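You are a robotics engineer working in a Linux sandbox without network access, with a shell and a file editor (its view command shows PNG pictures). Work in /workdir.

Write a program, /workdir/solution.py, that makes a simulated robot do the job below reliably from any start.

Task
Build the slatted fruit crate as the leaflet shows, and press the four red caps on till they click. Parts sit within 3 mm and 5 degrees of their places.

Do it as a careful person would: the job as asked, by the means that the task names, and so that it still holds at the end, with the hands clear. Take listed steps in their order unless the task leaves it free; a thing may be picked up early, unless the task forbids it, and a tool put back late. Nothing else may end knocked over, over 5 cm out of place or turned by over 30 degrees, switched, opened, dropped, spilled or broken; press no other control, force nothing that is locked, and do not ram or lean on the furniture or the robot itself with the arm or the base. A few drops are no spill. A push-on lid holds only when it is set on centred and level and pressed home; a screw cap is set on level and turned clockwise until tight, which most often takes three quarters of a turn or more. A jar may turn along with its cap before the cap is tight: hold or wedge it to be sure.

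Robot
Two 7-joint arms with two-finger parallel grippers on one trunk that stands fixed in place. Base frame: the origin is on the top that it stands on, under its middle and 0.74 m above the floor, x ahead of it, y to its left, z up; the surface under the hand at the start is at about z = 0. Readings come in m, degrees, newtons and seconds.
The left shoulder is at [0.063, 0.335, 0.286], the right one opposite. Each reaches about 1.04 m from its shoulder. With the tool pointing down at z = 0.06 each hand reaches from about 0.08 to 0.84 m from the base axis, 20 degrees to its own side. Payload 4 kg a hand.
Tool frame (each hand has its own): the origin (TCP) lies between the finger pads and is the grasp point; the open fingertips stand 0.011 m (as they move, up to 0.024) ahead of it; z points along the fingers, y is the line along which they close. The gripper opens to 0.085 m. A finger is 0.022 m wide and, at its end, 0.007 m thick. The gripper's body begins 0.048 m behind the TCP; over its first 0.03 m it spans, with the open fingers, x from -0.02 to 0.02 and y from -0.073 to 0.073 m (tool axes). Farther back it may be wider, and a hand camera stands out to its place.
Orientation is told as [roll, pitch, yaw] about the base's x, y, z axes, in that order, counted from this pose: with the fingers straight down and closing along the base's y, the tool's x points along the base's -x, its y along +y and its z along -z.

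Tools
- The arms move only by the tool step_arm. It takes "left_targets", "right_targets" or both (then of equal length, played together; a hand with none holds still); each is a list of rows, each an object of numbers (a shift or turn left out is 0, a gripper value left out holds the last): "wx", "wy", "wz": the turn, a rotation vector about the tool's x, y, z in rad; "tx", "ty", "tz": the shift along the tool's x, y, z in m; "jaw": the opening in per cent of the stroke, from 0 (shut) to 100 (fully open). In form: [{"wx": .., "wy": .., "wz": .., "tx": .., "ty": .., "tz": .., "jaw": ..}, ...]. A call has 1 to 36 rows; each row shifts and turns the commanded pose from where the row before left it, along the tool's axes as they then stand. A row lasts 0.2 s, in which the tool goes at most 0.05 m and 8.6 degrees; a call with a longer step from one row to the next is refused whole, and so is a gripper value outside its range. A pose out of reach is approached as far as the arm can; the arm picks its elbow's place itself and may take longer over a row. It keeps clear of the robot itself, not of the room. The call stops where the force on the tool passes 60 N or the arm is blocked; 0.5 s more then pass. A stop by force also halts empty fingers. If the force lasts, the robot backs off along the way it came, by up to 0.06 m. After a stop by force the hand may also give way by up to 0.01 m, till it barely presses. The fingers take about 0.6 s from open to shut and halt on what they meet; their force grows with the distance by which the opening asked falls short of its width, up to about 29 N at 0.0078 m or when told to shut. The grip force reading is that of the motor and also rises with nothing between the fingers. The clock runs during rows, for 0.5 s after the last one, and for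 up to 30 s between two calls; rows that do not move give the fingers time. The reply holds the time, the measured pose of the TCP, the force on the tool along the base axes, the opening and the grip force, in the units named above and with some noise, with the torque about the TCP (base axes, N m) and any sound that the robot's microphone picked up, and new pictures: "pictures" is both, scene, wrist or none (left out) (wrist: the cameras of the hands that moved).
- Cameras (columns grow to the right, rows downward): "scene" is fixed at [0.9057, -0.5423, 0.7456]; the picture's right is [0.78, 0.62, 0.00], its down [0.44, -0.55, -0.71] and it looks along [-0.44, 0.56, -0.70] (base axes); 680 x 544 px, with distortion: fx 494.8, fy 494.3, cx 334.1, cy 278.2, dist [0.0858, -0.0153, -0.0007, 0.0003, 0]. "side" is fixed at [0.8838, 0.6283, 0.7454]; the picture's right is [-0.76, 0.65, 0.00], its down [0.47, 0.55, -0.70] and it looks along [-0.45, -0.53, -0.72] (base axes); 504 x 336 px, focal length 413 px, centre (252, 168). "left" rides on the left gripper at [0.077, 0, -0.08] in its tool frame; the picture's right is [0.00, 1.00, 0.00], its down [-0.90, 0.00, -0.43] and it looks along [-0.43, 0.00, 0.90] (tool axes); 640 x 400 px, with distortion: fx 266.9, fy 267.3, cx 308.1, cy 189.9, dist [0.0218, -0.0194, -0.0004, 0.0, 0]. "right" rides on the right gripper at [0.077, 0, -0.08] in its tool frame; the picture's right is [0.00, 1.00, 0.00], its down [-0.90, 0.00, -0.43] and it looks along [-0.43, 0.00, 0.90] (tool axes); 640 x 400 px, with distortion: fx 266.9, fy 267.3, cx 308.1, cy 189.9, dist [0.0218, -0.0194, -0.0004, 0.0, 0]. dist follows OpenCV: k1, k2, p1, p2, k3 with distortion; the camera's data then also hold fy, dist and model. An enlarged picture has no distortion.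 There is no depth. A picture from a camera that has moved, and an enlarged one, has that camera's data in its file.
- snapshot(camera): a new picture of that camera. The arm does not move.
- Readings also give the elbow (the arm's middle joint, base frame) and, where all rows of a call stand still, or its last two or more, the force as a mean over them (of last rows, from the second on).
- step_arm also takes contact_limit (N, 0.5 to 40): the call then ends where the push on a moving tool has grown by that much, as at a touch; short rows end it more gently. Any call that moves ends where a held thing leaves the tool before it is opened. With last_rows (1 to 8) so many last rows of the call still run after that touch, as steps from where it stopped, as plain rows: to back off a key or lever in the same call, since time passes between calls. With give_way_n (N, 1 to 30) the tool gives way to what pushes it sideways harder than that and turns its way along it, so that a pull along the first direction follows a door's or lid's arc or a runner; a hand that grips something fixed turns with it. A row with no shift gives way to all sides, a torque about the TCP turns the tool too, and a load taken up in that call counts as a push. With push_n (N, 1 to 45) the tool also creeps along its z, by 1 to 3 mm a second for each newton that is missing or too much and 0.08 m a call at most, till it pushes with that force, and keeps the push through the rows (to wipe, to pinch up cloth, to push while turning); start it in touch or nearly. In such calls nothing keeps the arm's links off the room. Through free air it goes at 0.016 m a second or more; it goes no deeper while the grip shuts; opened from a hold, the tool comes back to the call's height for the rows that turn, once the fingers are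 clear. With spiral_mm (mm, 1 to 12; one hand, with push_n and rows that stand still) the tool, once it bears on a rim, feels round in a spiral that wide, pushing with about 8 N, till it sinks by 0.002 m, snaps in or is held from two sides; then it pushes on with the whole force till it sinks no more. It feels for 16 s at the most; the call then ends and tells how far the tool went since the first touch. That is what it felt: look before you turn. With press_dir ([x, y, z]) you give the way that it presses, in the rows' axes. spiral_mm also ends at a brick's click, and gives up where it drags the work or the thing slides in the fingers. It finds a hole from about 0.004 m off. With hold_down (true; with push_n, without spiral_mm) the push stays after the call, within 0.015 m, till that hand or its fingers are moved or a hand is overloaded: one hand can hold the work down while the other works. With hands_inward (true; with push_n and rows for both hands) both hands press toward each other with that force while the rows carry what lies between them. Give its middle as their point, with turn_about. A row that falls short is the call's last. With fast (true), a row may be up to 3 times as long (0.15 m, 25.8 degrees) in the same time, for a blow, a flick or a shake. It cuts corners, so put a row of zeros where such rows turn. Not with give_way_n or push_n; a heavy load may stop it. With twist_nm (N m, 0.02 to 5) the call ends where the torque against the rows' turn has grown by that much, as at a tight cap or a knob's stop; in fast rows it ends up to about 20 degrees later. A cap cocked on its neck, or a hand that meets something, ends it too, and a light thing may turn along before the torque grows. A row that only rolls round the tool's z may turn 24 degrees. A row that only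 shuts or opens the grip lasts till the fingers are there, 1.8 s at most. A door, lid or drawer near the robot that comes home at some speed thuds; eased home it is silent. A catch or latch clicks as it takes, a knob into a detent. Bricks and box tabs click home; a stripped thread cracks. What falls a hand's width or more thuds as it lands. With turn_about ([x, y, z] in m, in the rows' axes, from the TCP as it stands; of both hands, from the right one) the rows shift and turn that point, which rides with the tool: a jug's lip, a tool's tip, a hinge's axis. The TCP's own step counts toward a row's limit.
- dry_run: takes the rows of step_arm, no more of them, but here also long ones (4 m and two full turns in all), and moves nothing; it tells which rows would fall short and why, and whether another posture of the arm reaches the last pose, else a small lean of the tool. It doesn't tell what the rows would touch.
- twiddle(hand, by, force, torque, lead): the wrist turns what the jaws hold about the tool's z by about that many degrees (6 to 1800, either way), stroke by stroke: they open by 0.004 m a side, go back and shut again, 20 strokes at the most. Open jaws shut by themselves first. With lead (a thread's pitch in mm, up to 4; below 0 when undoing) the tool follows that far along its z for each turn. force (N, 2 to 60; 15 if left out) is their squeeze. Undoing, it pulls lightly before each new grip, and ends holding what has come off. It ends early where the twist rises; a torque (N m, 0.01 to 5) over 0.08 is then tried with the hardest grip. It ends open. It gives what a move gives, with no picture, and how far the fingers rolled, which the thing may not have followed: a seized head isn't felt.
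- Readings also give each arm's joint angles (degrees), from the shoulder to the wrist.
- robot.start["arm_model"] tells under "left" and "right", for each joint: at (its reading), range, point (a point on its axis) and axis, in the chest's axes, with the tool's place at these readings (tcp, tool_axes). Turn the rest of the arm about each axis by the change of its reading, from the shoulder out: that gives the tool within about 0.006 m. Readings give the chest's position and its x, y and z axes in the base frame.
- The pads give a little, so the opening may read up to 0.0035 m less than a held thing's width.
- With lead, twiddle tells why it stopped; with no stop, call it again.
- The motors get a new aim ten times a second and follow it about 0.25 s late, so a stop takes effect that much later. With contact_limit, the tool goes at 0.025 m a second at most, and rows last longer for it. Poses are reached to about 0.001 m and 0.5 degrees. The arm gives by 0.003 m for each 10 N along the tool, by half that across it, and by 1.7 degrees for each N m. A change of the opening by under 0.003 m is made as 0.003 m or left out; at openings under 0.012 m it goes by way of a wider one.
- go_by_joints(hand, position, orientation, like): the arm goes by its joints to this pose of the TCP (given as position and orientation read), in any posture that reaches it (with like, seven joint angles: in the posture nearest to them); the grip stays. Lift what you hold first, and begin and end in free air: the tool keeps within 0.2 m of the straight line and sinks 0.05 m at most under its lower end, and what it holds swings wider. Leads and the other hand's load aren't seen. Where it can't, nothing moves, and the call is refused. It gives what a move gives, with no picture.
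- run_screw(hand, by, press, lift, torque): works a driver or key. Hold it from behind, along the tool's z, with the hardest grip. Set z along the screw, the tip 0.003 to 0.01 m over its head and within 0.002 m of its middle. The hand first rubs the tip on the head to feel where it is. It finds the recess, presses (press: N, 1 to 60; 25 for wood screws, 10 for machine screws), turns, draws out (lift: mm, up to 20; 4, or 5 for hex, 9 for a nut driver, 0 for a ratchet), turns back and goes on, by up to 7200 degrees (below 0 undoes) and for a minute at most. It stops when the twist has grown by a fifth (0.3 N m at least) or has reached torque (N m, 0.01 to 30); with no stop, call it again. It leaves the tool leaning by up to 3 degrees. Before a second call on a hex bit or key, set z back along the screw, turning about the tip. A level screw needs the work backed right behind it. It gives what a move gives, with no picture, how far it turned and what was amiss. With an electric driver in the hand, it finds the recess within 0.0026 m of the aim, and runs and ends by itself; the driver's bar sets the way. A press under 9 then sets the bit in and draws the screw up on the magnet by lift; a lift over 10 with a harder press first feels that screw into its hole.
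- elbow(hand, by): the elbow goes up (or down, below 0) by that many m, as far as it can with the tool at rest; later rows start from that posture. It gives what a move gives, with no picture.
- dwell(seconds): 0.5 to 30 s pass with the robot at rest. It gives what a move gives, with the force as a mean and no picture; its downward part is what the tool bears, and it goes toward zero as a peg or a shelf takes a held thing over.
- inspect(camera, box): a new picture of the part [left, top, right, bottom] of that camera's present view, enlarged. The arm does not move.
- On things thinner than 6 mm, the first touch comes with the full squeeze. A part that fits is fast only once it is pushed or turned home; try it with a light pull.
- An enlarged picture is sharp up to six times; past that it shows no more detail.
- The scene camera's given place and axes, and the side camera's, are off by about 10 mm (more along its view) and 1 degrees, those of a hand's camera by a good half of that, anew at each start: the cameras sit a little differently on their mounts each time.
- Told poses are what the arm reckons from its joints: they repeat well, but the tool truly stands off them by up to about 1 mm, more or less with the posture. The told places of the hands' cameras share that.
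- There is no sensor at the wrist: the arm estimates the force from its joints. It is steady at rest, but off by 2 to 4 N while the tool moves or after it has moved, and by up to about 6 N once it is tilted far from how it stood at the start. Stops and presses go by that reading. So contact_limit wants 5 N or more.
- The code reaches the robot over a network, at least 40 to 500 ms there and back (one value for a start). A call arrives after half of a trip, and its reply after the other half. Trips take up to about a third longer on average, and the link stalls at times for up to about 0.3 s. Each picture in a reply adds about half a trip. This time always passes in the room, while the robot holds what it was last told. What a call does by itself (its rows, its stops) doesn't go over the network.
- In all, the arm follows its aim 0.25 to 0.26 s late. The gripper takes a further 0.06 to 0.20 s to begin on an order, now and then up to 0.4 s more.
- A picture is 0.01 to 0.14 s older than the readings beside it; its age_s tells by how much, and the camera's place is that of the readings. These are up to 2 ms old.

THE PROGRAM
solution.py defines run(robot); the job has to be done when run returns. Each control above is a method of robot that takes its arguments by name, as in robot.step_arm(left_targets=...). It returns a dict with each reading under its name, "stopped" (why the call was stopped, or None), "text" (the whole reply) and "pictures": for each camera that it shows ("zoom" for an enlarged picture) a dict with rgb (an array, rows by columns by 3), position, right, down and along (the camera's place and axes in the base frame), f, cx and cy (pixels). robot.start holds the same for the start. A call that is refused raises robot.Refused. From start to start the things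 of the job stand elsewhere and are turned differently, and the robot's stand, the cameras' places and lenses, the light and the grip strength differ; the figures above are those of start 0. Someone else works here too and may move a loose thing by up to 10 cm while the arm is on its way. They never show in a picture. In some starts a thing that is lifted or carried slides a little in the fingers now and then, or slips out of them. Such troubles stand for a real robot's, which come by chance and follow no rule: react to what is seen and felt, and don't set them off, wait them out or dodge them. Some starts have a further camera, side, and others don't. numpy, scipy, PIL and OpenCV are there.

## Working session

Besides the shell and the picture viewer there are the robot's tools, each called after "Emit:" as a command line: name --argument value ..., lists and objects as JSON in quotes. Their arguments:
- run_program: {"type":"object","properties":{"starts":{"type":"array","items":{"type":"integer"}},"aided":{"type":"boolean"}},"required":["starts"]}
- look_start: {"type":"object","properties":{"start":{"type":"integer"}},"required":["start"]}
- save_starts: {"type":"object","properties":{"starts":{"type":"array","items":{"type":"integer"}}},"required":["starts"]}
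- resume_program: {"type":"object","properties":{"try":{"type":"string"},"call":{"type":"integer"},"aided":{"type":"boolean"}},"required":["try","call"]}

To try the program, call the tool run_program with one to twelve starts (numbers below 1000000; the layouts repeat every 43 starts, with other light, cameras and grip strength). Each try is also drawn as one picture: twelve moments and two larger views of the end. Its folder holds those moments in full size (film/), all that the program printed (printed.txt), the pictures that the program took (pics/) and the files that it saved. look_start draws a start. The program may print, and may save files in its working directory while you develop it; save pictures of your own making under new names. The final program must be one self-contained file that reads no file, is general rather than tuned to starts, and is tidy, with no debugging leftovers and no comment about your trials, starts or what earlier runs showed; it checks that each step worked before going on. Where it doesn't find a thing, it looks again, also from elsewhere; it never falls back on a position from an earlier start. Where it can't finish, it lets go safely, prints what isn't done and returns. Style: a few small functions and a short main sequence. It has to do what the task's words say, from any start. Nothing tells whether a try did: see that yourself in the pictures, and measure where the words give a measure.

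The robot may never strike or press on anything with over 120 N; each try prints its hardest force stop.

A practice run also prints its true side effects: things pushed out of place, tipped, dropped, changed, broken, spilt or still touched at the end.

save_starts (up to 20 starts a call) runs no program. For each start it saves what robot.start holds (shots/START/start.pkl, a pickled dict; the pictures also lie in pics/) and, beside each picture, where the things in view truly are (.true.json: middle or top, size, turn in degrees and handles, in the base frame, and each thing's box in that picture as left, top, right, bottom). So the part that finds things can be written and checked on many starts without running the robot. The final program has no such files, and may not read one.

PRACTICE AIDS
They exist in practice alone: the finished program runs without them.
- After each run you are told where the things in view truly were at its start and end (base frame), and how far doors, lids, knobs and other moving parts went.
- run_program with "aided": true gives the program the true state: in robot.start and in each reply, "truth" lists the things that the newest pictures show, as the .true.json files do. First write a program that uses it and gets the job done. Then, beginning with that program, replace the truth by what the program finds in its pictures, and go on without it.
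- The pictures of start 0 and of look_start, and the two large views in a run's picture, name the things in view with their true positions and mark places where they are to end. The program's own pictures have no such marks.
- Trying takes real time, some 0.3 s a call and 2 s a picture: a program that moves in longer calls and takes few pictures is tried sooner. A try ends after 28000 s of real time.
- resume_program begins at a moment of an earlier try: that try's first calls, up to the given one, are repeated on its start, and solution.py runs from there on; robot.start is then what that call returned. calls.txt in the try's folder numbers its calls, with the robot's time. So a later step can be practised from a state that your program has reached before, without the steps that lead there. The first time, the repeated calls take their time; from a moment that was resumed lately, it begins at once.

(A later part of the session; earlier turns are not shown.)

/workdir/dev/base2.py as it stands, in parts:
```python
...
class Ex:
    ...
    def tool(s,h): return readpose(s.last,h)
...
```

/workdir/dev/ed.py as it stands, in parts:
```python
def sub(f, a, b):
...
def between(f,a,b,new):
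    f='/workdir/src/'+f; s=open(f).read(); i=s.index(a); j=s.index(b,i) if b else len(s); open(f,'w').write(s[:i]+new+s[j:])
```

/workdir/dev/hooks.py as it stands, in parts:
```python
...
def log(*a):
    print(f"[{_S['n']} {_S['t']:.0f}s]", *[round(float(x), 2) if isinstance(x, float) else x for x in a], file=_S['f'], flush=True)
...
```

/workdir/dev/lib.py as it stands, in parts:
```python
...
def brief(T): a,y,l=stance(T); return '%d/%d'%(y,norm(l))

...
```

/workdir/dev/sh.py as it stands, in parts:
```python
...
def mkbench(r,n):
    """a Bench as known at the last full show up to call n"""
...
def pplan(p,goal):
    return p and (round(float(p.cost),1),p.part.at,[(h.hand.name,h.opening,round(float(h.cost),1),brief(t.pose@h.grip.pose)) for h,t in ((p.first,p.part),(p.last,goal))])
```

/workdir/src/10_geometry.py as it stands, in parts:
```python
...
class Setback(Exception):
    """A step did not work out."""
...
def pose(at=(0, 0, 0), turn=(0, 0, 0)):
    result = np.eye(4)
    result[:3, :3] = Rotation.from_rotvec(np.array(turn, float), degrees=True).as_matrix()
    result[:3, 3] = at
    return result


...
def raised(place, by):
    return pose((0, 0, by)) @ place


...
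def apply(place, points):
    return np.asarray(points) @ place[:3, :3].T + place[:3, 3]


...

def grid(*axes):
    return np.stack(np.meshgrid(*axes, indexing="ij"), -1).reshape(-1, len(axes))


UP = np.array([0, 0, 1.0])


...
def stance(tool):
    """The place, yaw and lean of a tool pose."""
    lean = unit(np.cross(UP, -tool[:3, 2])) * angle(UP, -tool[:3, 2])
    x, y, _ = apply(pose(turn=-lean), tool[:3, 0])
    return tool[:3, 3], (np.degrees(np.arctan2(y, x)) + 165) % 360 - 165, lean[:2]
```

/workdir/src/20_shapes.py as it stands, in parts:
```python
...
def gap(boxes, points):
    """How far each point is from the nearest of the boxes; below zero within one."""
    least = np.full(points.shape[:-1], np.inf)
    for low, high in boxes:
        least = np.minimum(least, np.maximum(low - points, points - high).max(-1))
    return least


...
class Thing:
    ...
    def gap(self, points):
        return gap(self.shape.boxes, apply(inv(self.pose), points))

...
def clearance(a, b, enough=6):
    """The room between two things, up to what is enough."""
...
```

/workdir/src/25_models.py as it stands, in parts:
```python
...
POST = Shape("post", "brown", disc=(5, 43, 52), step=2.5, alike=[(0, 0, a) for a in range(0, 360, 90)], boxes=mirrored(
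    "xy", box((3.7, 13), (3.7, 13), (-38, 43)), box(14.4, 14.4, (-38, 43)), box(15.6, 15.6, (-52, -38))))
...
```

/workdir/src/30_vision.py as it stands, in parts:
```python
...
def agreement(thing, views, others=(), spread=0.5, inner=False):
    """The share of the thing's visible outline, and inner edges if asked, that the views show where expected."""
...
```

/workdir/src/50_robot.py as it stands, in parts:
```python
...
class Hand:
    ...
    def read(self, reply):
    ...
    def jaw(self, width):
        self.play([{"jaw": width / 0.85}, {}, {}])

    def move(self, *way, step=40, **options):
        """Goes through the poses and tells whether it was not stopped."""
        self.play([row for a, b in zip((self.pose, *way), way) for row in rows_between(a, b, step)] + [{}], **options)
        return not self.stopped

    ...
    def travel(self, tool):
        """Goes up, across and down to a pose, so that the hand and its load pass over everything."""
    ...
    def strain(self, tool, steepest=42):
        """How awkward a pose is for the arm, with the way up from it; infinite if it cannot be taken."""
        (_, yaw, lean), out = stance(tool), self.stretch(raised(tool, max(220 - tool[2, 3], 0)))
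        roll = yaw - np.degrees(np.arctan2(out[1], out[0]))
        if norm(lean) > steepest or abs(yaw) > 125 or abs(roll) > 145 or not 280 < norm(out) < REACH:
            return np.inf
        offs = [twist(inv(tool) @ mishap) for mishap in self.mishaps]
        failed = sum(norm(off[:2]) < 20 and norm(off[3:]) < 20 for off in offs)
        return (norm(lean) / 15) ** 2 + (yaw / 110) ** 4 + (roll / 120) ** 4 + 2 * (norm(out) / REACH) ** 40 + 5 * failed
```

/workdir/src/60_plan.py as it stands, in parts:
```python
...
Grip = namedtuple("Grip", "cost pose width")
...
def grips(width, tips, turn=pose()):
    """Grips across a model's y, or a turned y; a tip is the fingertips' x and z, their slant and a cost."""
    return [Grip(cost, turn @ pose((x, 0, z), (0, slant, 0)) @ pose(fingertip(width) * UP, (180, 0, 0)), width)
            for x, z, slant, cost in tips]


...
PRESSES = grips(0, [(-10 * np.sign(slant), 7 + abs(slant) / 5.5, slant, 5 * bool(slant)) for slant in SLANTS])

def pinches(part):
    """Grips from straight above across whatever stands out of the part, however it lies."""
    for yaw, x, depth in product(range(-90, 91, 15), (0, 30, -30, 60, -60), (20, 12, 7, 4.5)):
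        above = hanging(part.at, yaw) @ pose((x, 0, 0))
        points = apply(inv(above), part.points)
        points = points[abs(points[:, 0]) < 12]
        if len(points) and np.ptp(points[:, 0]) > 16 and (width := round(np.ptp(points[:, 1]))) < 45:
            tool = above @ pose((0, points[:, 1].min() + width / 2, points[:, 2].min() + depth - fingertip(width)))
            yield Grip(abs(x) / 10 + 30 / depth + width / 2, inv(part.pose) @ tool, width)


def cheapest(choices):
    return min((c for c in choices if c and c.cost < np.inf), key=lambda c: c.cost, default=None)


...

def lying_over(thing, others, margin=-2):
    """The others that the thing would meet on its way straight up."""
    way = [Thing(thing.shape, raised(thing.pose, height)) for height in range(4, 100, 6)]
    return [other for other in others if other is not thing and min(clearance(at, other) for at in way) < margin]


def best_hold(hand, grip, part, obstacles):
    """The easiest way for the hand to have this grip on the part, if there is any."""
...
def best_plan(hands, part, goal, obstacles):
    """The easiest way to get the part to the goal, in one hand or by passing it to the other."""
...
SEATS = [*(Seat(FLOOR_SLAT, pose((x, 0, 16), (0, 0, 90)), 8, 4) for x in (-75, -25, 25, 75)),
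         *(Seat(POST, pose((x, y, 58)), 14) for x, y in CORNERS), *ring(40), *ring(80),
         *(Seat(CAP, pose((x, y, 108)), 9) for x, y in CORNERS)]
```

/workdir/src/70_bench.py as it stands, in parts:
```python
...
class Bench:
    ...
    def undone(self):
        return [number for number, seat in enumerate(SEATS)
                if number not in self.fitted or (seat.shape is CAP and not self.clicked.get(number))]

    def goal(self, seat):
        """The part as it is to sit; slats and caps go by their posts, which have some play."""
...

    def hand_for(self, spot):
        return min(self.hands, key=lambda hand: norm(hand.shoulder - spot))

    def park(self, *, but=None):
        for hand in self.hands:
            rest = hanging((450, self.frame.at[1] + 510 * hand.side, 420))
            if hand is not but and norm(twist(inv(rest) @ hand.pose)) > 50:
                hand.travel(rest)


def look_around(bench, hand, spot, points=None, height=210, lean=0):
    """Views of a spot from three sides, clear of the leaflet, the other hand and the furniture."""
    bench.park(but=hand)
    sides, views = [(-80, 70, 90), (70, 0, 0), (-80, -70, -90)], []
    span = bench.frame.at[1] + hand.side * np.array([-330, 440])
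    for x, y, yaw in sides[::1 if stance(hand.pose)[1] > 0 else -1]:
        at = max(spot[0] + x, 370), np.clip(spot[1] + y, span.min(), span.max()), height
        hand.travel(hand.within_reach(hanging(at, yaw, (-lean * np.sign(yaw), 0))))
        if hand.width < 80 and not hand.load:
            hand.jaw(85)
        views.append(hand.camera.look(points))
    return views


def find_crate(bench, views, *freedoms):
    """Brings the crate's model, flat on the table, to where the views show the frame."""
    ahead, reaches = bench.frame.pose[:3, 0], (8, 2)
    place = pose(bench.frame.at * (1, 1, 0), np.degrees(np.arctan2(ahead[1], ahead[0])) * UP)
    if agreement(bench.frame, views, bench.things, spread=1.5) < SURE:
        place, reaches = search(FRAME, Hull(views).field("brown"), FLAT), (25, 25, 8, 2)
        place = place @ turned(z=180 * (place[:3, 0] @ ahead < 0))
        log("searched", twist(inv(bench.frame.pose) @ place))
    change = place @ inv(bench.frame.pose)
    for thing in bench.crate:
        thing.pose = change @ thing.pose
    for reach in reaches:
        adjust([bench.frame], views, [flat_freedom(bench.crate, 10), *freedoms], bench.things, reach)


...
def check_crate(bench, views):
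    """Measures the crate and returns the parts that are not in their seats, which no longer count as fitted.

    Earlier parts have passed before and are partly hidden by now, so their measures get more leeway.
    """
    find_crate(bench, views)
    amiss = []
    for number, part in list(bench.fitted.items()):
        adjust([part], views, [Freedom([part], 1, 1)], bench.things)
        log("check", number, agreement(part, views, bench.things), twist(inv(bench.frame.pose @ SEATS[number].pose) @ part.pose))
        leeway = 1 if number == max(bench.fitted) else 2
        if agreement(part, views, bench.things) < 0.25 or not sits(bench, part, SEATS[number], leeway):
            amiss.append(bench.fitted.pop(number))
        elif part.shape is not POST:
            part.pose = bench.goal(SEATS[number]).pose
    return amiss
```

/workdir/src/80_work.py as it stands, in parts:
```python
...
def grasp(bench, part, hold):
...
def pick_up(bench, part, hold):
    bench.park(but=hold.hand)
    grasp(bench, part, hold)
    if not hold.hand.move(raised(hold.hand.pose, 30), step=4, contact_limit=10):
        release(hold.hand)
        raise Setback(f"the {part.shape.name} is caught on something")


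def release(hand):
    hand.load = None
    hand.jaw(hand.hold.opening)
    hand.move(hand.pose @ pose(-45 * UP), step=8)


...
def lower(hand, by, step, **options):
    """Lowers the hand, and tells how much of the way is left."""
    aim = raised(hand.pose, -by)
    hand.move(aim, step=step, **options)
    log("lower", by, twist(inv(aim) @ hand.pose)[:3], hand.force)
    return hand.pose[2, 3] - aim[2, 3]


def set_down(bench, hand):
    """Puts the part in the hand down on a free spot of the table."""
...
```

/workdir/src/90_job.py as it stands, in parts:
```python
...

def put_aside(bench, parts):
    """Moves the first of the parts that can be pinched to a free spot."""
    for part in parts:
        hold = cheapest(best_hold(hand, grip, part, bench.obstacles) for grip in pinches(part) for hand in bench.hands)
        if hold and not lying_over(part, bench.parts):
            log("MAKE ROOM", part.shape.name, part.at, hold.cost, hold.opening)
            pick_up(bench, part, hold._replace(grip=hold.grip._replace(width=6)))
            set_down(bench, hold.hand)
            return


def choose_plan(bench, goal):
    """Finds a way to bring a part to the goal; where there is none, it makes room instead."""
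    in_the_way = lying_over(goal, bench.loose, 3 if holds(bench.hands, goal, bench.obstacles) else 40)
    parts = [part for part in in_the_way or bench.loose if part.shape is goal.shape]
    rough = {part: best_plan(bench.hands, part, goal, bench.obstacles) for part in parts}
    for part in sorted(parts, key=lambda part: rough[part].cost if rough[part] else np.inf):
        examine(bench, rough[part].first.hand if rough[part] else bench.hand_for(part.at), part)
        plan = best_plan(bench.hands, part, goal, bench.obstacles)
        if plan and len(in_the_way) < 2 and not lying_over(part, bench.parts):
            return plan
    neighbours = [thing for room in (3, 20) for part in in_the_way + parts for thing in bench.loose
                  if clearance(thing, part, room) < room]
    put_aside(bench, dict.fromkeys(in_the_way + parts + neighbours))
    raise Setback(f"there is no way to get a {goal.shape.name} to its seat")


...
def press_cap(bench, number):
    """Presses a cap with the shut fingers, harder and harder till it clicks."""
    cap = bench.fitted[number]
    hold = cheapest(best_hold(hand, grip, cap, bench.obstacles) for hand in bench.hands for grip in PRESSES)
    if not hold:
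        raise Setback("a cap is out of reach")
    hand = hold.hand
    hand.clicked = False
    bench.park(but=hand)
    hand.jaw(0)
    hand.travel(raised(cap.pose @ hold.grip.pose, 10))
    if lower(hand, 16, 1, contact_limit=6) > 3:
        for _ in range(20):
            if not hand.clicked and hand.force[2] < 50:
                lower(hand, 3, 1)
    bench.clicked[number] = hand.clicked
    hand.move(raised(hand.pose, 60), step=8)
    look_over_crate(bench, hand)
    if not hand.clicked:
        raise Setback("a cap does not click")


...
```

View /workdir/v/b.png

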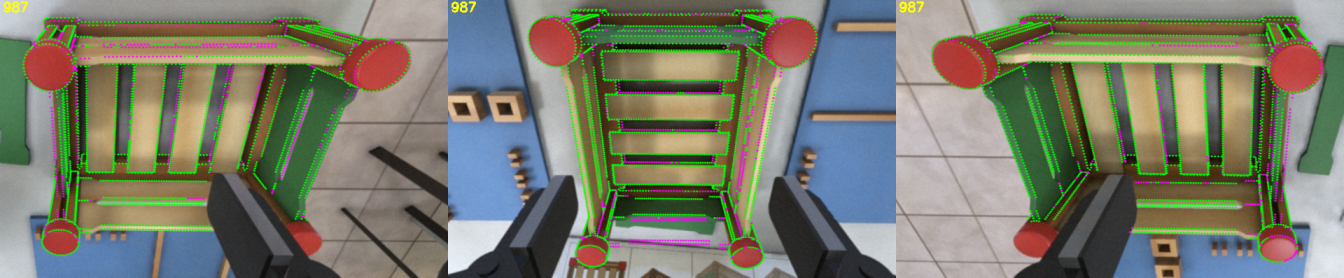

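View /workdir/runs/025_start27/film.png

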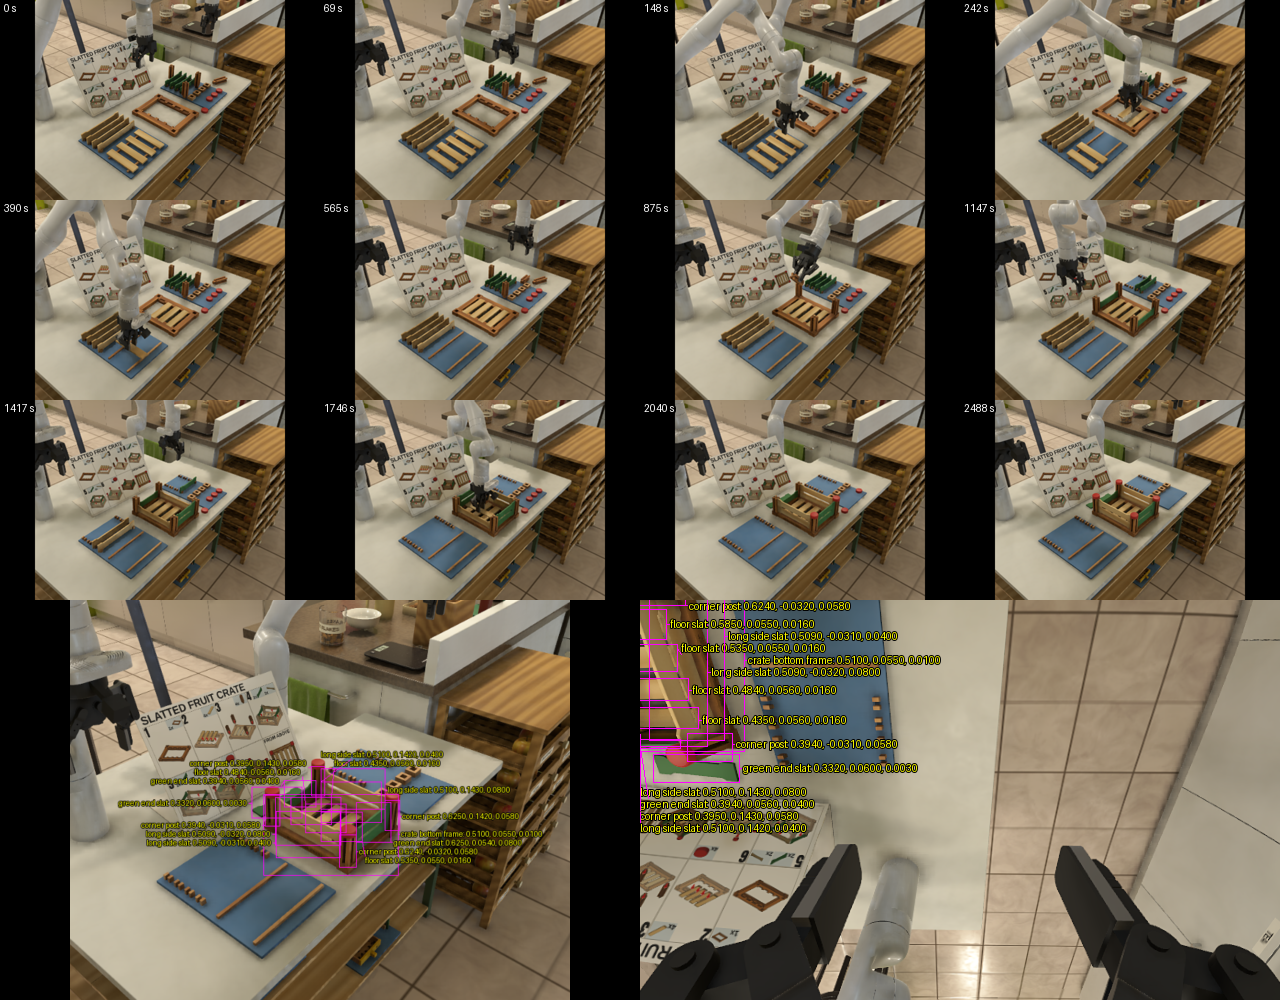

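```bash
cd /workdir && export OMP_NUM_THREADS=1; grep "check 13 " runs/025_start27/log.txt; ./L 025_start27 565 600 "check"; C=3 S=0.7 python3 dev/sh.py 025_start27 594; grep -h "check" runs/025_start*/log.txt runs/023*/log.txt runs/018*/log.txt | awk '{k=int($4/4); b=int($5*10); h[k","b]++} END{for(k=0;k<5;k++){s=k": "; for(b=0;b<10;b++) s=s" "(h[k","b]+0); print s}}'
```

```text
[594 1479s] check 13 0.93 [ 0.6   0.64  0.56 -0.35  0.19 -0.12]
[636 1591s] check 13 0.79 [ 0.09  0.13  0.29 -0.73 -0.01 -0.05]
[675 1709s] check 13 0.63 [ 0.48 -0.48  0.5  -0.66  0.08 -0.14]
[725 1821s] check 13 0.29 [ 0.21  0.29  0.15  0.7   0.13 -0.07]
[761 1911s] check 13 0.31 [ 0.53  0.3   0.21  0.52  0.01 -0.32]
[780 1955s] check 13 0.27 [ 0.13  0.4   0.14  0.22 -0.18 -0.42]
[812 2034s] check 13 0.26 [ 0.04  0.33  0.11  0.11  0.05 -0.37]
[827 2074s] check 13 0.29 [ 0.34  0.22  0.17  0.6   0.07 -0.06]
[866 2164s] check 13 0.31 [ 0.34  0.23  0.15  0.46  0.01 -0.31]
[882 2203s] check 13 0.33 [ 0.31  0.3   0.13  0.35  0.04 -0.35]
[923 2307s] check 13 0.27 [ 0.23  1.33 -0.21 -0.1  -0.   -0.07]
[970 2440s] check 13 0.26 [ 0.21 -0.09  0.34  0.74 -0.02 -0.08]
[987 2482s] check 13 0.3 [ 0.63  0.29  0.15  0.64  0.04 -0.03]
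[565] recognise green slat 0.99 [459.18 329.95 28.71] [-0.01 0. 1. ]
[565] plan 13 0.9 [('left', 18, ([459.07, 327.96, 48.15]), -89.92, ([-0.03, -0.35])), ('left', 18, ([394.55, 53.68, 99.44]), -90.17, ([0., 0.]))]
[569] grasp green slat [459.04 329.95 28.71] 0.98
[571] jaw left 6.1 [-0.1 -1.6 0.1]
[576] sight green slat slip [-1.73 0.24 1.13 -0.12 -0.03 -0.01] [0.92 0.93 0.85 0.86]
[579] sight green slat slip [-1.57 0.2 0.95 -0.26 0.05 -0.02] [0.97 0.87 0.78 0.91]
[579] line_up 1.02 [-0.22 0.42 0.11 0.46 0.35 -0.27]
[580] line_up 0.81 [0.35 0.39 0.03 0.56 0.15 0.13]
[581] line_up 0.35 [-0.05 -0.43 -0.47 0.56 0.15 -0.07]
[582] line_up 0.55 [-0.35 0.07 -0.07 0.56 0.15 -0.07]
[583] line_up 0.33 [0.35 -0.23 0.43 0.56 0.15 -0.07]
[584] lower 7 [0.2 -0.3 0.4] [-3.8 -0.4 -3.1]
[585] lower 38.03 [0.2 0.1 -1.13] [-1.9 -1.4 -0.2]
0:  4 1 1 6 0 5 326 1349 863 450
1:  3 1 0 4 27 87 275 1086 888 11
2:  0 0 0 3 3 7 9 60 256 1476
3:  0 1 6 10 0 1 70 357 586 290
4:  3 0 0 0 0 0 0 0 40 559
```

View /workdir/v/a.png

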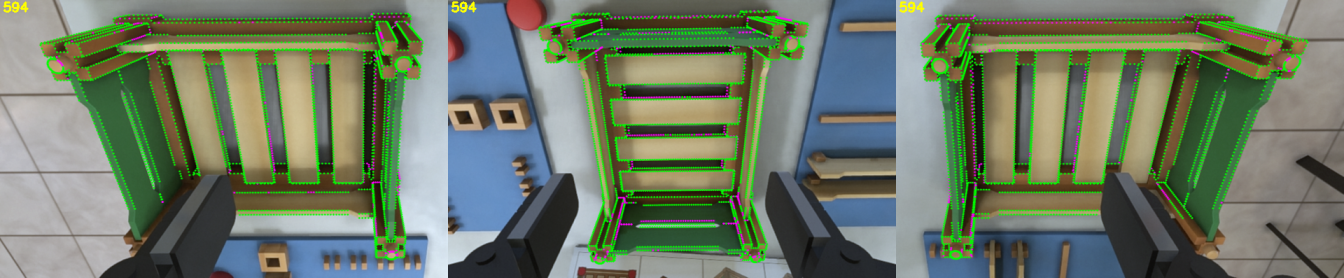

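```bash
cd /workdir && export OMP_NUM_THREADS=1; ./L 025_start27 640 726 "check|line_up"; C=3 S=0.7 python3 dev/sh.py 025_start27 675 682;  for f in runs/025_start*/log.txt runs/023*/log.txt runs/018*/log.txt; do awk -v f=$f '$3=="check" && $5<0.55 && $5>=0.1 {printf "%s %s#%s %s; ", substr(f,6,11),$1,$4,$5}' $f; done
```

```text
[644] recognise long slat 0.94 [459.18 -224.97 28.89] [-0.01 -0. 1. ]
[644] plan 14 1.24 [('right', 18, ([458.99, -195. , 48.39]), 90.16, ([0.13, -0.3 ])), ('right', 18, ([539.61, 142.22, 99.44]), -0.03, ([-0., -0.]))]
[648] grasp long slat [459.61 -225.41 29.11] 0.99
[650] jaw right 6.1 [-0.9 0.2 -2.6]
[655] sight long slat slip [1.11 0.46 -0.51 0.32 -0.3 -0.04] [0.9 0.98 0.86 0.87]
[658] sight long slat slip [1.01 0.61 -0.68 0.46 -0.31 -0.11] [0.94 0.97 0.82 0.83]
[665] lower 7 [0.5 0.2 0.4] [0.5 -0.1 -0.2]
[666] lower 37.47 [0.21 -1.09 -1.57] [-1.2 1.2 2.6]
[682] recognise long slat 0.87 [504.22 45.66 23.27] [0. 1. 0.]
[682] plan 15 17.28 [('left', 42, ([485.93, 45.65, 45.25]), -0.02, ([0.04, 0.01])), ('right', 18, ([538.45, -31.27, 99.44]), -0.01, ([0., -0.]))]
[686] grasp long slat [503.87 45.45 23.33] 0.98
[688] jaw left 30.0 [-1.3 -1.5 -4.3]
[697] grasp long slat [498.57 -1.06 228.21] 0.89
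[699] jaw right 6.1 [0.5 -0.7 -1.4]
[706] sight long slat slip [0.3 0.46 -2.14 0.17 -0.35 -0.08] [0.93 0.94 0.8 0.94]
[709] sight long slat slip [0.12 0.46 -1.81 0.31 -0.42 -0.15] [0.93 0.96 0.87 0.91]
[715] lower 7 [0.4 0.2 0.21] [1. 1.3 -1.3]
[716] lower 37.86 [-0.09 0.22 -1.46] [-0.9 -0.3 0.8]
[726] short right [2.2 -0.48 -3. -0.1 -0.1 -0.1 ] [450. -454.58 420. ] 0.0 [-0. -0.]
025_start24 [1008#6 0.46; 025_start26 [1045#6 0.53; 025_start26 [1113#6 0.53; 025_start27 [725#13 0.29; 025_start27 [761#13 0.31; 025_start27 [780#13 0.27; 025_start27 [812#13 0.26; 025_start27 [827#13 0.29; 025_start27 [866#13 0.31; 025_start27 [882#13 0.33; 025_start27 [923#13 0.27; 025_start27 [970#13 0.26; 025_start27 [987#13 0.3; 025_start29 [485#3 0.3; 025_start29 [519#3 0.32; 025_start29 [569#3 0.3; 025_start29 [617#3 0.31; 025_start29 [664#3 0.29; 025_start29 [700#3 0.32; 025_start29 [741#3 0.15; 025_start43 [1046#7 0.54; 025_start53 [984#4 0.5; 025_start53 [1085#4 0.44; 025_start55 [1153#5 0.51; 023_start13 [842#5 0.52; 023_start13 [857#5 0.51; 023_start13 [899#5 0.49; 023_start13 [1070#5 0.5; 023_start13 [1240#5 0.48; 023_start13 [1405#5 0.5; 023_start14 [724#10 0.5; 023_start14 [757#10 0.5; 023_start14 [791#10 0.47; 023_start15 [1583#4 0.1; 023_start15 [1583#5 0.46; 023_start15 [1583#6 0.46; 023_start15 [1583#10 0.35; 023_start15 [1583#11 0.43; 023_start15 [1583#14 0.38; 023_start15 [1583#15 0.37; 023_start15 [1583#12 0.13; 023_start15 [1608#5 0.33; 023_start15 [1608#6 0.41; 023_start15 [1608#8 0.48; 023_start15 [1608#11 0.36; 023_start15 [1608#14 0.31; 023_start15 [1608#15 0.36; 023_start15 [1648#5 0.33; 023_start15 [1648#6 0.49; 023_start15 [1648#11 0.31; 023_start15 [1648#14 0.39; 023_start15 [1648#15 0.38; 023_start17 [819#5 0.45; 023_start17 [913#5 0.53; 023_start20 [494#3 0.31;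 023_start20 [535#3 0.51; 018_start12 [681#5 0.51; 018_start12 [697#5 0.54; 018_start12 [729#5 0.48; 018_start12 [781#5 0.5; 018_start12 [797#5 0.49; 018_start3/ [719#6 0.53; 018_start3/ [737#6 0.51; 018_start3/ [778#6 0.49; 018_start3/ [797#6 0.47; 018_start4/ [724#5 0.54; 018_start4/ [789#5 0.52; 018_start4/ [806#5 0.52; 018_start4/ [806#7 0.39; 018_start5/ [633#4 0.51; 018_start5/ [683#4 0.52; 018_start5/ [782#4 0.5; 018_start5/ [798#4 0.53; 018_start6/ [799#7 0.52; 018_start7/ [763#6 0.41; 018_start7/ [798#6 0.46; 018_start7/ [816#6 0.39; 018_start8/ [647#4 0.45; 018_start8/ [662#4 0.47; 018_start8/ [698#4 0.48; 018_start8/ [714#4 0.43; 018_start8/ [750#4 0.5; 018_start8/ [767#4 0.53; 018_start8/ [828#4 0.42; 018_start8/ [846#4 0.51; 018_start9/ [642#4 0.4; 018_start9/ [657#4 0.44; 018_start9/ [689#4 0.4; 018_start9/ [706#4 0.44; 018_start9/ [741#4 0.43; 018_start9/ [759#4 0.51; 018_start9/ [792#4 0.45; 018_start9/ [810#4 0.47; 
```

View /workdir/v/a.png

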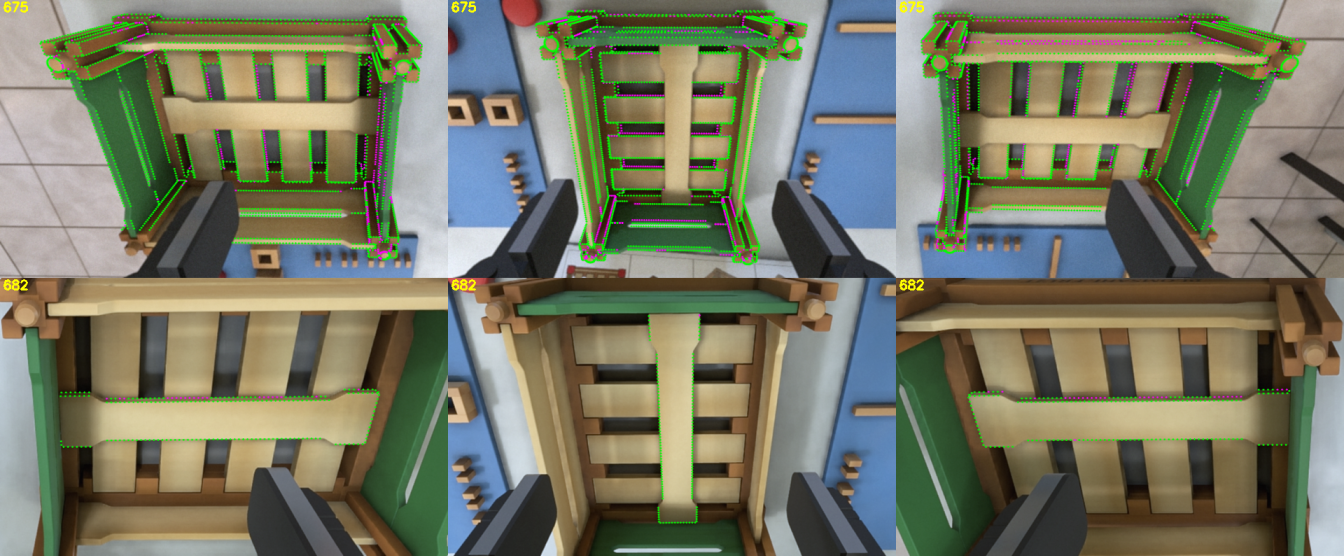

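```bash
cd /workdir && export OMP_NUM_THREADS=1; W=200 ./L 025_start28 100 240 "check|line_up|recognise|tray|calib|scene|found"; W=200 ./L 025_start24 30 240 "check|line_up|recognise|tray|calib|scene|found|sight|lower" | tail -22
```

```text
[106] plan 2 0.78 [('right', 44, ([623.33, -298. , 36.81]), 0.02, ([-0.12, -0.02])), ('right', 38, ([524.28, -11.32, 36.57]), -2.61, ([-0., -0.]))]
[110] grasp floor slat [623.51 -297.59 20.15] 0.98
[112] jaw right 32.0 [0.8 2.5 0.6]
[114] DROPPED floor slat [623.4 -296.9 97.2]
[114] SETBACK the floor slat slipped out of the fingers
[115] short right [-3. -0.59 0.8 -0.1 0.3 0. ] [450. -546.29 420. ] 0.0 [-0. -0.]
[131] short left [-0.45 -3.25 1.09 0.29 -0.1 0.29] [443.15 33.47 190. ] 90.0 [-18. -0.]
[157] MAKE ROOM floor slat [623.08 -242.04 20.33] 31.39 45
[161] grasp floor slat [622.94 -241.84 20.31] 0.91
[163] jaw right 0.0 [0.9 1.9 -1.1]
[164] SETBACK the fingers missed the floor slat
[205] MAKE ROOM floor slat [618.57 -280.89 20.49] 31.48 46
[209] grasp floor slat [618.18 -280.78 20.66] 0.81
[211] jaw right 0.0 [0.7 2.4 1.5]
[212] SETBACK the fingers missed the floor slat
[33] DROP PLAN {2, 18, 12}
[40] plan 0 8.79 [('right', 44, ([617.84, -399.03, 42.23]), 5.15, ([0.27, 0.03])), ('right', 36, ([544.04, 29.07, 42.07]), 1.68, ([0., 0.]))]
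[44] grasp floor slat [617.7 -399.96 20.24] 0.98
[46] jaw right 32.0 [-0.6 -0.1 1.2]
[75] plan 1 0.83 [('right', 44, ([613.19, -345.32, 36.79]), 5.10, ([0.39, -0.01])), ('right', 38, ([545.9 , -20.86, 36.57]), 1.77, ([0., -0.]))]
[79] grasp floor slat [613.06 -345.99 20.27] 0.98
[81] jaw right 32.0 [-0.9 0.2 0.8]
[105] plan 2 1.04 [('right', 44, ([608.33, -291.4 , 36.96]), 5.11, ([0.42, 0. ])), ('right', 38, ([547.49, -70.86, 36.57]), 1.70, ([0., -0.]))]
[109] grasp floor slat [608.36 -292.19 20.38] 0.98
[111] jaw right 32.0 [-1.1 -0.1 1.2]
[113] DROPPED floor slat [607.9 -292.2 66.2]
[113] SETBACK the floor slat slipped out of the fingers
[154] MAKE ROOM floor slat [603.38 -236.46 20.18] 35.42 53
[158] grasp floor slat [603.05 -237.14 20.51] 0.96
[160] jaw right 0.0 [-0.8 -0.2 1.1]
[161] SETBACK the fingers missed the floor slat
[202] MAKE ROOM floor slat [602.5 -279.19 20.09] 35.87 54
[206] grasp floor slat [601.99 -280.09 20.07] 0.9
[208] jaw right 0.0 [0.1 -0.2 6. ]
[209] SETBACK the fingers missed the floor slat
[210] short right [-1.1 -0.64 3.5 0. -0. 0. ] [450. -555.94 420. ] 0.0 [-0. -0.]
```

```bash
cd /workdir && export OMP_NUM_THREADS=1; cat dev/t12.py; for r in 24 63 53 55; do echo == $r; W=130 ./L 025_start$r 780 1130 "check|line_up|recognise|tray|calib|scene|found|sight|lower|short|jaw|grasp|reply" | sed -n '/DROPPED cap/,$p' | head -8; done; echo == 29;  W=130 ./L 025_start29 30 560 "check|line_up|recognise|tray|calib|scene|found|sight|lower|short|jaw|grasp|reply"
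```

```text
exec(open('/workdir/dev/sh.py').read())
ims=[]
for a in sys.argv[2:]:
    r,n=a.split(':'); V,T,O=get(r,int(n),sys.argv[1])
    ims+=[overlay(v,T*int(os.environ.get('O',1)),1,O) for v in V]
sheet(ims,int(os.environ.get('C',3)),scale=float(os.environ.get('S',.6)))
== 24
[944] DROPPED cap [472.5 -125.5 160.8]
[944] SETBACK the cap slipped out of the fingers
[978] plan 18 9.07 [('left', 48, ([660.98, 137.53, 34.08]), 50.36, ([-8.78, 8.43])), ('left', 48, ([465.61, -161.64, 127.84]), 46.
[1032] SETBACK there is no way to get a cap to its seat
[1066] SETBACK there is no way to get a cap to its seat
[1100] SETBACK there is no way to get a cap to its seat
== 63
== 53
[790] DROPPED cap [518.5 81.8 162.7]
[790] SETBACK the cap slipped out of the fingers
[824] plan 16 7.05 [('left', 48, ([665.17, 205.58, 32.79]), 48.34, ([0.29, -0.27])), ('left', 48, ([436.82, 40.49, 126.17]), -18.4
[884] plan 17 7.03 [('left', 48, ([665.42, 257.81, 32.85]), -44.40, ([-0.56, -0.43])), ('left', 48, ([609.74, 29.41, 126.17]), -18
[941] plan 18 9.15 [('left', 48, ([529.14, 68.36, 32.94]), -91.29, ([-8.01, 1.92])), ('left', 48, ([418.88, -184.93, 128.53]), -48
[991] MAKE ROOM cap [678.83 54.81 7.37] 27.79 41
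[998] set_down cap [527.9 366.08 8.55] 40.28
[1003] SETBACK there is no way to get a cap to its seat
== 55
[956] DROPPED cap [464.2 118.5 160.5]
[956] SETBACK the cap slipped out of the fingers
[990] plan 17 7.92 [('left', 48, ([672.66, 464.95, 26.49]), 59.84, ([9.83, -5.35])), ('left', 48, ([411.31, 99.57, 127.84]), -6.96
[1039] plan 18 8.18 [('left', 48, ([662.76, 353.68, 34.54]), 38.49, ([7.8, -9.9])), ('left', 48, ([663.78, -39.33, 127.84]), -36.9
[1053] AGAIN
[1060] AGAIN
[1064] SETBACK the left arm did not get through
[1064] set_down cap [600.5 515.31 7.41] 35.19
== 29
[32] searched [-12.81 5.19 0. -0. 0. -15.31]
[33] DROP PLAN {19, 9, 3}
[40] plan 0 8.51 [('right', 44, ([622.86, -193.93, 42.55]), -0.08, ([0.14, 0.04])), ('right', 36, ([475.54, 105.31, 42.07]), 0.76,
[76] plan 1 0.68 [('right', 44, ([623.05, -248.06, 37.07]), -0.01, ([-0.14, 0.12])), ('right', 38, ([475.81, 54.8 , 36.57]), 0.66,
[110] plan 2 0.98 [('right', 44, ([622.84, -356.06, 37.07]), -0.04, ([-0.02, 0.06])), ('right', 38, ([476.58, 5.07, 36.57]), 0.66,
[140] plan 3 8.22 [('right', 44, ([622.94, -302.02, 42.1 ]), -0.07, ([-0.15, 0.09])), ('right', 36, ([477.33, -45.06, 42.07]), 0.6
[148] DROPPED floor slat [513.8 -108.5 159.7]
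[148] SETBACK the floor slat slipped out of the fingers
[183] MAKE ROOM long slat [440.01 -276.32 28.19] 6.66 18
[190] set_down long slat [550.5 -478.63 20.75] 48.95
[195] SETBACK there is no way to get a floor slat to its seat
[230] MAKE ROOM long slat [474.83 -274.64 28.54] 6.66 18
[237] set_down long slat [655.53 -23.23 20.22] 21.05
[242] SETBACK there is no way to get a floor slat to its seat
[277] MAKE ROOM long slat [509.57 -274.86 28.64] 6.67 18
[284] set_down long slat [585.5 -443.71 20.45] 11.3
[289] SETBACK there is no way to get a floor slat to its seat
[324] SETBACK there is no way to get a floor slat to its seat
[358] SETBACK there is no way to get a floor slat to its seat
[392] MAKE ROOM floor slat [675.47 -261.19 -0.04] 18.39 21
[399] set_down floor slat [620.44 -23.75 16.54] 8.84
[401] SETBACK the floor slat slipped out of the fingers
[436] plan 3 23.55 [('left', 20, ([403.69, -196.06, 52.29]), -89.55, ([0.24, -4.05])), ('right', 36, ([477.47, -44.67, 42.07]), 0.
[493] plan 4 9.4 [('left', 38, ([546.68, 251.66, 100.37]), 2.63, ([0.18, -0.01])), ('left', 38, ([387.81, 143.98, 98.03]), 0.73, (
[521] ELBOW [0.20, 0.55, 0.60]
[526] plan 5 22.57 [('left', 38, ([529.08, 454.35, 29.63]), -56.34, ([0.1 , 0.05])), ('right', 38, ([557.35, 146.79, 97.51]), 0.68
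```

```bash
cd /workdir && export OMP_NUM_THREADS=1; grep -E "SETBACK|DROPPED" runs/025_start63/log.txt | head -8 | tail -4; grep -h "recognise" runs/025_start63/log.txt | tail -1; grep -h recognise runs/025_start24/log.txt | tail -1; O=1 S=0.55 python3 dev/t12.py close 025_start24:1032 025_start63:1100 025_start29:183 025_start28:157
```

```text
[771 1793s] DROPPED cap [530.7 -41.7 159.8]
[771 1793s] SETBACK the cap slipped out of the fingers
[913 2135s] SETBACK there is no way to get a cap to its seat
[947 2267s] SETBACK there is no way to get a cap to its seat
[1151 3046s] recognise cap 0.81 [528.75 -36.47  26.08] [ 0.01 -0.02  1.  ]
[1270 3410s] recognise cap 0.57 [ 476.92 -121.1    35.  ] [-0.76 -0.05 -0.65]
```

View /workdir/v/a.png

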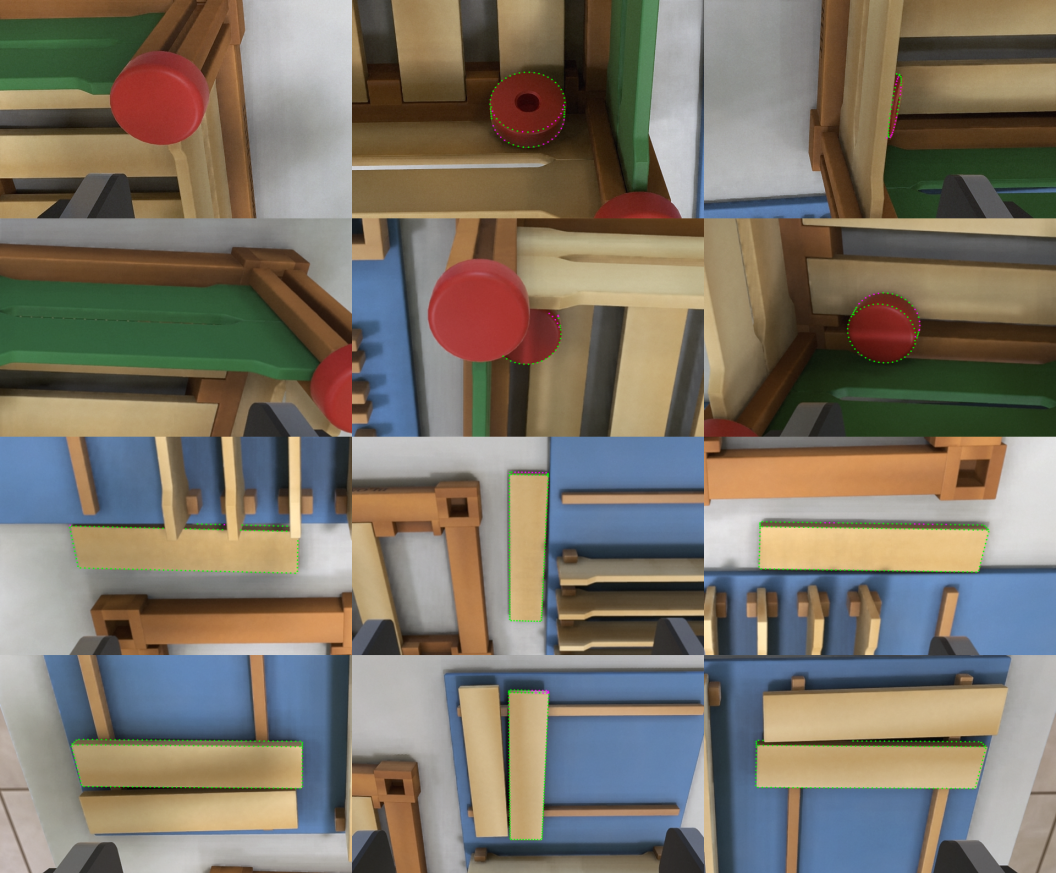

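```bash
cd /workdir && cat dev/x2.py | head -40; cat dev/t9.py; sed -n 112,120p runs/025_start28/calls.txt | cut -c1-150
```

```text
def run(robot):
    print(robot.start['text'][:520])
    r = robot.step_arm(left_targets=[{}, {}], pictures="both")
    print(r['left_ft_force'], r['left_moment'], list(r['pictures']))
exec(open('/workdir/dev/sh.py').read())
for a in sys.argv[1:]:
    r,n=a.split(':'); b=mkbench(r,int(n)); k=b.undone()[0]; seat=SEATS[k]; goal=Thing(seat.shape,raised(b.goal(seat).pose,seat.drop))
    parts=[p for p in b.loose if p.shape is seat.shape]
    print(a,k,goal.at,'over goal',[t.shape.name for t in lying_over(goal,b.loose,3)],'ends',len(holds(b.hands,goal,b.obstacles)))
    for p in parts: print('  ',p.at,p.pose[:3,2],[t.shape.name for t in lying_over(p,b.loose)],len(holds(b.hands,p,b.obstacles)),pplan(best_plan(b.hands,p,goal,b.obstacles),goal))
112 285.2 s step_arm
113 287.8 s step_arm
114 289.8 s step_arm
115 293.7 s step_arm
116 294.9 s step_arm
117 299.1 s step_arm
118 300.8 s step_arm
119 300.9 s inspect
120 305.2 s step_arm
```

```bash
cd /workdir && export OMP_NUM_THREADS=1; cat > /tmp/e4.py <<'EOF'
exec(open('/workdir/dev/ed.py').read())
if 'def tops(' not in open('/workdir/src/60_plan.py').read():
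  between('60_plan.py','def pinches(part):','def cheapest(','''def tops(part):
    """Level poses on top of the part and square to it, however it lies, each with a cost and its width there."""
    lengthwise = heading(max((part.pose[:2, :3] * part.shape.bounds[1]).T, key=norm))
    for yaw, along in product(lengthwise + np.arange(0, 360, 90), (0, 30, -30, 60, -60)):
        level = inv(part.pose) @ pose(part.at, yaw * UP) @ pose((along, 0, 0))
        points = apply(inv(level), part.shape.points)
        points = points[abs(points[:, 0]) < 12]
        if len(points) and np.ptp(points[:, 0]) > 16:
            (_, right, _), (_, left, top) = points.min(0), points.max(0)
            yield level @ pose((0, (left + right) / 2, top)), abs(along) / 10, round(left - right)


def pinches(part):
    return [grip for top, cost, width in tops(part) if width < 45 for depth in (20, 12, 7, 4.5)
            for grip in grips(width, [(0, -depth, 0, cost + 30 / depth + width / 2)], top)]


def touches(part):
    return [Grip(cost + press.cost, top @ pose(-7 * UP) @ press.pose, 0)
            for top, cost, _ in tops(part) for press in PRESSES]


def way_out(part, others):
    """The shift that takes a lying part clear of what stands round it, and farthest from what is tall."""
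    points = np.vstack([thing.points for thing in others if thing is not part])
    points = points[points[:, 2] > part.points[:, 2].min() + 3]
    heights, shift = (points - part.at) * UP, np.zeros(3)

    def tightness(shift):
        return norm(np.maximum(16 + heights[:, 2] / 3 - part.gap(points - heights - shift), 0))

    for _ in range(15):
        shift = min(shift + 3 * SIDEWAYS, key=tightness)
    return shift


''')
sub('10_geometry.py','''def grid(*axes):''','''def heading(way):
    return np.degrees(np.arctan2(way[1], way[0]))


def grid(*axes):''')
sub('10_geometry.py','''UP = np.array([0, 0, 1.0])
''','''UP, SIDEWAYS = np.array([0, 0, 1.0]), grid((0, 1, -1), (0, 1, -1), [0])
''')
sub('10_geometry.py','''    x, y, _ = apply(pose(turn=-lean), tool[:3, 0])
    return tool[:3, 3], (np.degrees(np.arctan2(y, x)) + 165) % 360 - 165, lean[:2]''','''    yaw = heading(apply(pose(turn=-lean), tool[:3, 0]))
    return tool[:3, 3], (yaw + 165) % 360 - 165, lean[:2]''')
sub('50_robot.py','roll = yaw - np.degrees(np.arctan2(out[1], out[0]))','roll = yaw - heading(out)')
sub('70_bench.py','np.degrees(np.arctan2(ahead[1], ahead[0])) * UP','heading(ahead) * UP')
sub('60_plan.py','''def lying_over(thing, others, margin=-2):
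    """The others that the thing would meet on its way straight up."""
    way = [Thing(thing.shape, raised(thing.pose, height)) for height in range(4, 100, 6)]
    return [other for other in others if other is not thing and min(clearance(at, other) for at in way) < margin]
''','''def headroom(thing, other, shift=0):
    """The least room between the two while the first, shifted if asked, goes straight up."""
    return min(clearance(Thing(thing.shape, pose(shift + z * UP) @ thing.pose), other) for z in range(4, 100, 6))


def lying_over(thing, others, margin=-2):
    return [other for other in others if other is not thing and headroom(thing, other) < margin]
''')
sub('80_work.py','''    bench.park(but=hold.hand)
    grasp(bench, part, hold)
    if not hold.hand.move(raised(hold.hand.pose, 30), step=4, contact_limit=10):
        release(hold.hand)
        raise Setback(f"the {part.shape.name} is caught on something")
''','''    """Lifts the part a little, and draws it away from the crate where it would brush against that."""
    hand = hold.hand
    bench.park(but=hand)
    grasp(bench, part, hold)
    shift = max(25 * UP + 6 * SIDEWAYS, key=lambda shift: min(headroom(part, thing, shift) for thing in bench.crate))
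    if not hand.move(raised(hand.pose, 25), raised(pose(shift) @ hand.pose, 5), step=4, contact_limit=10):
        release(hand)
        raise Setback(f"the {part.shape.name} is caught on something")


def touch(bench, part, hold):
    """Sets the shut fingers on the part, and tells whether they felt it."""
    bench.park(but=hold.hand)
    hold.hand.jaw(0)
    hold.hand.travel(raised(part.pose @ hold.grip.pose, 10))
    return lower(hold.hand, 16, 1, contact_limit=6) > 3


def slide(bench, part, hold, shift):
    hand = hold.hand
    touch(bench, part, hold)
    hand.move(hand.pose, pose(shift) @ hand.pose, step=2, push_n=7)
    log("slid", hand.pose[:3, 3], hand.force)
    hand.move(raised(hand.pose, 30), step=8)
''')
between('90_job.py','def put_aside(' if 'def put_aside(' in open('/workdir/src/90_job.py').read() else 'def make_room(','def choose_plan(','''def make_room(bench, parts):
    """Takes the first of the parts that can be moved to a free spot, or else slides it into the open."""
    for part in parts:
        if not lying_over(part, bench.parts) and (hold := bench.easiest(pinches(part), part)):
            log("MAKE ROOM", part.shape.name, part.at, hold.cost, hold.opening)
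            pick_up(bench, part, hold._replace(grip=hold.grip._replace(width=6)))
            return set_down(bench, hold.hand)
        shift = way_out(part, bench.things)
        if norm(shift) > 5 and np.ptp(part.points[:, 2]) < 39 and (hold := bench.easiest(touches(part), part)):
            log("MAKE ROOM by sliding", part.shape.name, part.at, shift, *stance(part.pose @ hold.grip.pose))
            return slide(bench, part, hold, shift)


''')
sub('90_job.py','    put_aside(bench, dict','    make_room(bench, dict')
sub('90_job.py','''    hold = cheapest(best_hold(hand, grip, cap, bench.obstacles) for hand in bench.hands for grip in PRESSES)
''','''    hold = bench.easiest(PRESSES, cap)
''')
sub('90_job.py','''    bench.park(but=hand)
    hand.jaw(0)
    hand.travel(raised(cap.pose @ hold.grip.pose, 10))
    if lower(hand, 16, 1, contact_limit=6) > 3:
''','''    if touch(bench, cap, hold):
''')
sub('70_bench.py','''    def hand_for(self, spot):''','''    def easiest(self, choice, part):
        """The easiest hold on the part with any of the grips, if there is one."""
        obstacles = self.obstacles
        return cheapest(best_hold(hand, grip, part, obstacles) for grip in choice for hand in self.hands)

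    def hand_for(self, spot):''')
sub('70_bench.py','''        leeway = 1 if number == max(bench.fitted) else 2
        if agreement(part, views, bench.things) < 0.25 or not''','''        least, leeway = 0.25 if part.shape is POST else 0.42, 1 if number == max(bench.fitted) else 2
        if agreement(part, views, bench.things) < least or not''')
EOF
python3 /tmp/e4.py; ./mk; cat > dev/t17.py <<'EOF'
exec(open('/workdir/dev/sh.py').read())
for a in sys.argv[1:]:
    r,n=a.split(':'); b=mkbench(r,int(n)); k=b.undone()[0]; seat=SEATS[k]; goal=Thing(seat.shape,raised(b.goal(seat).pose,seat.drop))
    k=[n for n in range(20) if n not in b.fitted][0]; seat=SEATS[k]; goal=Thing(seat.shape,raised(b.goal(seat).pose,seat.drop))
    for p in [p for p in b.loose if p.shape is seat.shape]:
        t=time.time(); h=b.easiest(pinches(p),p); s=way_out(p,b.things); g=b.easiest(touches(p),p)
        print(a,p.at,'pinch',h and h.opening,'shift',s,'touch',g and (g.hand.name,(p.pose@g.grip.pose)[:3,3],brief(p.pose@g.grip.pose)),round(time.time()-t))
        p.pose=pose(s)@p.pose; print('   then',pplan(best_plan(b.hands,p,goal,b.obstacles),goal))
EOF
python3 dev/t17.py 025_start24:1032 025_start63:1100 025_start29:183 025_start28:157 025_start24:154
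```

```text
025_start24:1032 [ 479.22 -121.18   38.39] pinch None shift [33. 33.  0.] touch None 5
   then (19.0, array([512.22, -88.18,  38.39]), [('left', 48, 4.6, '2/4'), ('right', 48, 2.3, '17/11')])
025_start63:1100 [528.63 -36.62  26.31] pinch None shift [-45. -45.   0.] touch None 20
   then (8.3, array([483.63, -81.62,  26.31]), [('right', 48, 6.0, '88/11'), ('right', 48, 2.3, '12/11')])
025_start29:183 [ 513.65 -140.89    4.4 ] pinch None shift [45. 12.  0.] touch ('right', array([ 513.65, -140.89,   32.87]), '88/0') 2
   then None
025_start28:157 [ 618.49 -279.03   19.93] pinch None shift [ -3. -18.   0.] touch ('right', array([ 618.49, -279.03,   48.15]), '-1/0') 1
   then (0.5, array([ 615.49, -297.03,   19.93]), [('right', 44, -1.0, '-1/0'), ('right', 38, 1.5, '-2/0')])
025_start28:157 [ 623.08 -242.04   20.33] pinch 44 shift [0. 0. 0.] touch ('right', array([ 623.08, -242.04,   48.58]), '1/0') 1
   then (0.3, array([ 623.08, -242.04,   20.33]), [('right', 44, -1.2, '1/0'), ('right', 38, 1.5, '-2/0')])
025_start24:154 [ 603.63 -272.95   20.43] pinch None shift [ 15. -15.   0.] touch ('right', array([ 603.66, -273.4 ,   48.78]), '9/0') 1
   then (1.6, array([ 618.63, -287.95,   20.43]), [('right', 38, 0.1, '9/0'), ('right', 38, 1.5, '1/0')])
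025_start24:154 [ 603.38 -236.46   20.18] pinch 38 shift [0. 3. 0.] touch ('right', array([ 603.38, -236.46,   48.48]), '6/0') 1
   then (-0.0, array([ 603.38, -233.46,   20.18]), [('right', 44, -1.5, '6/0'), ('right', 38, 1.5, '1/0')])
```

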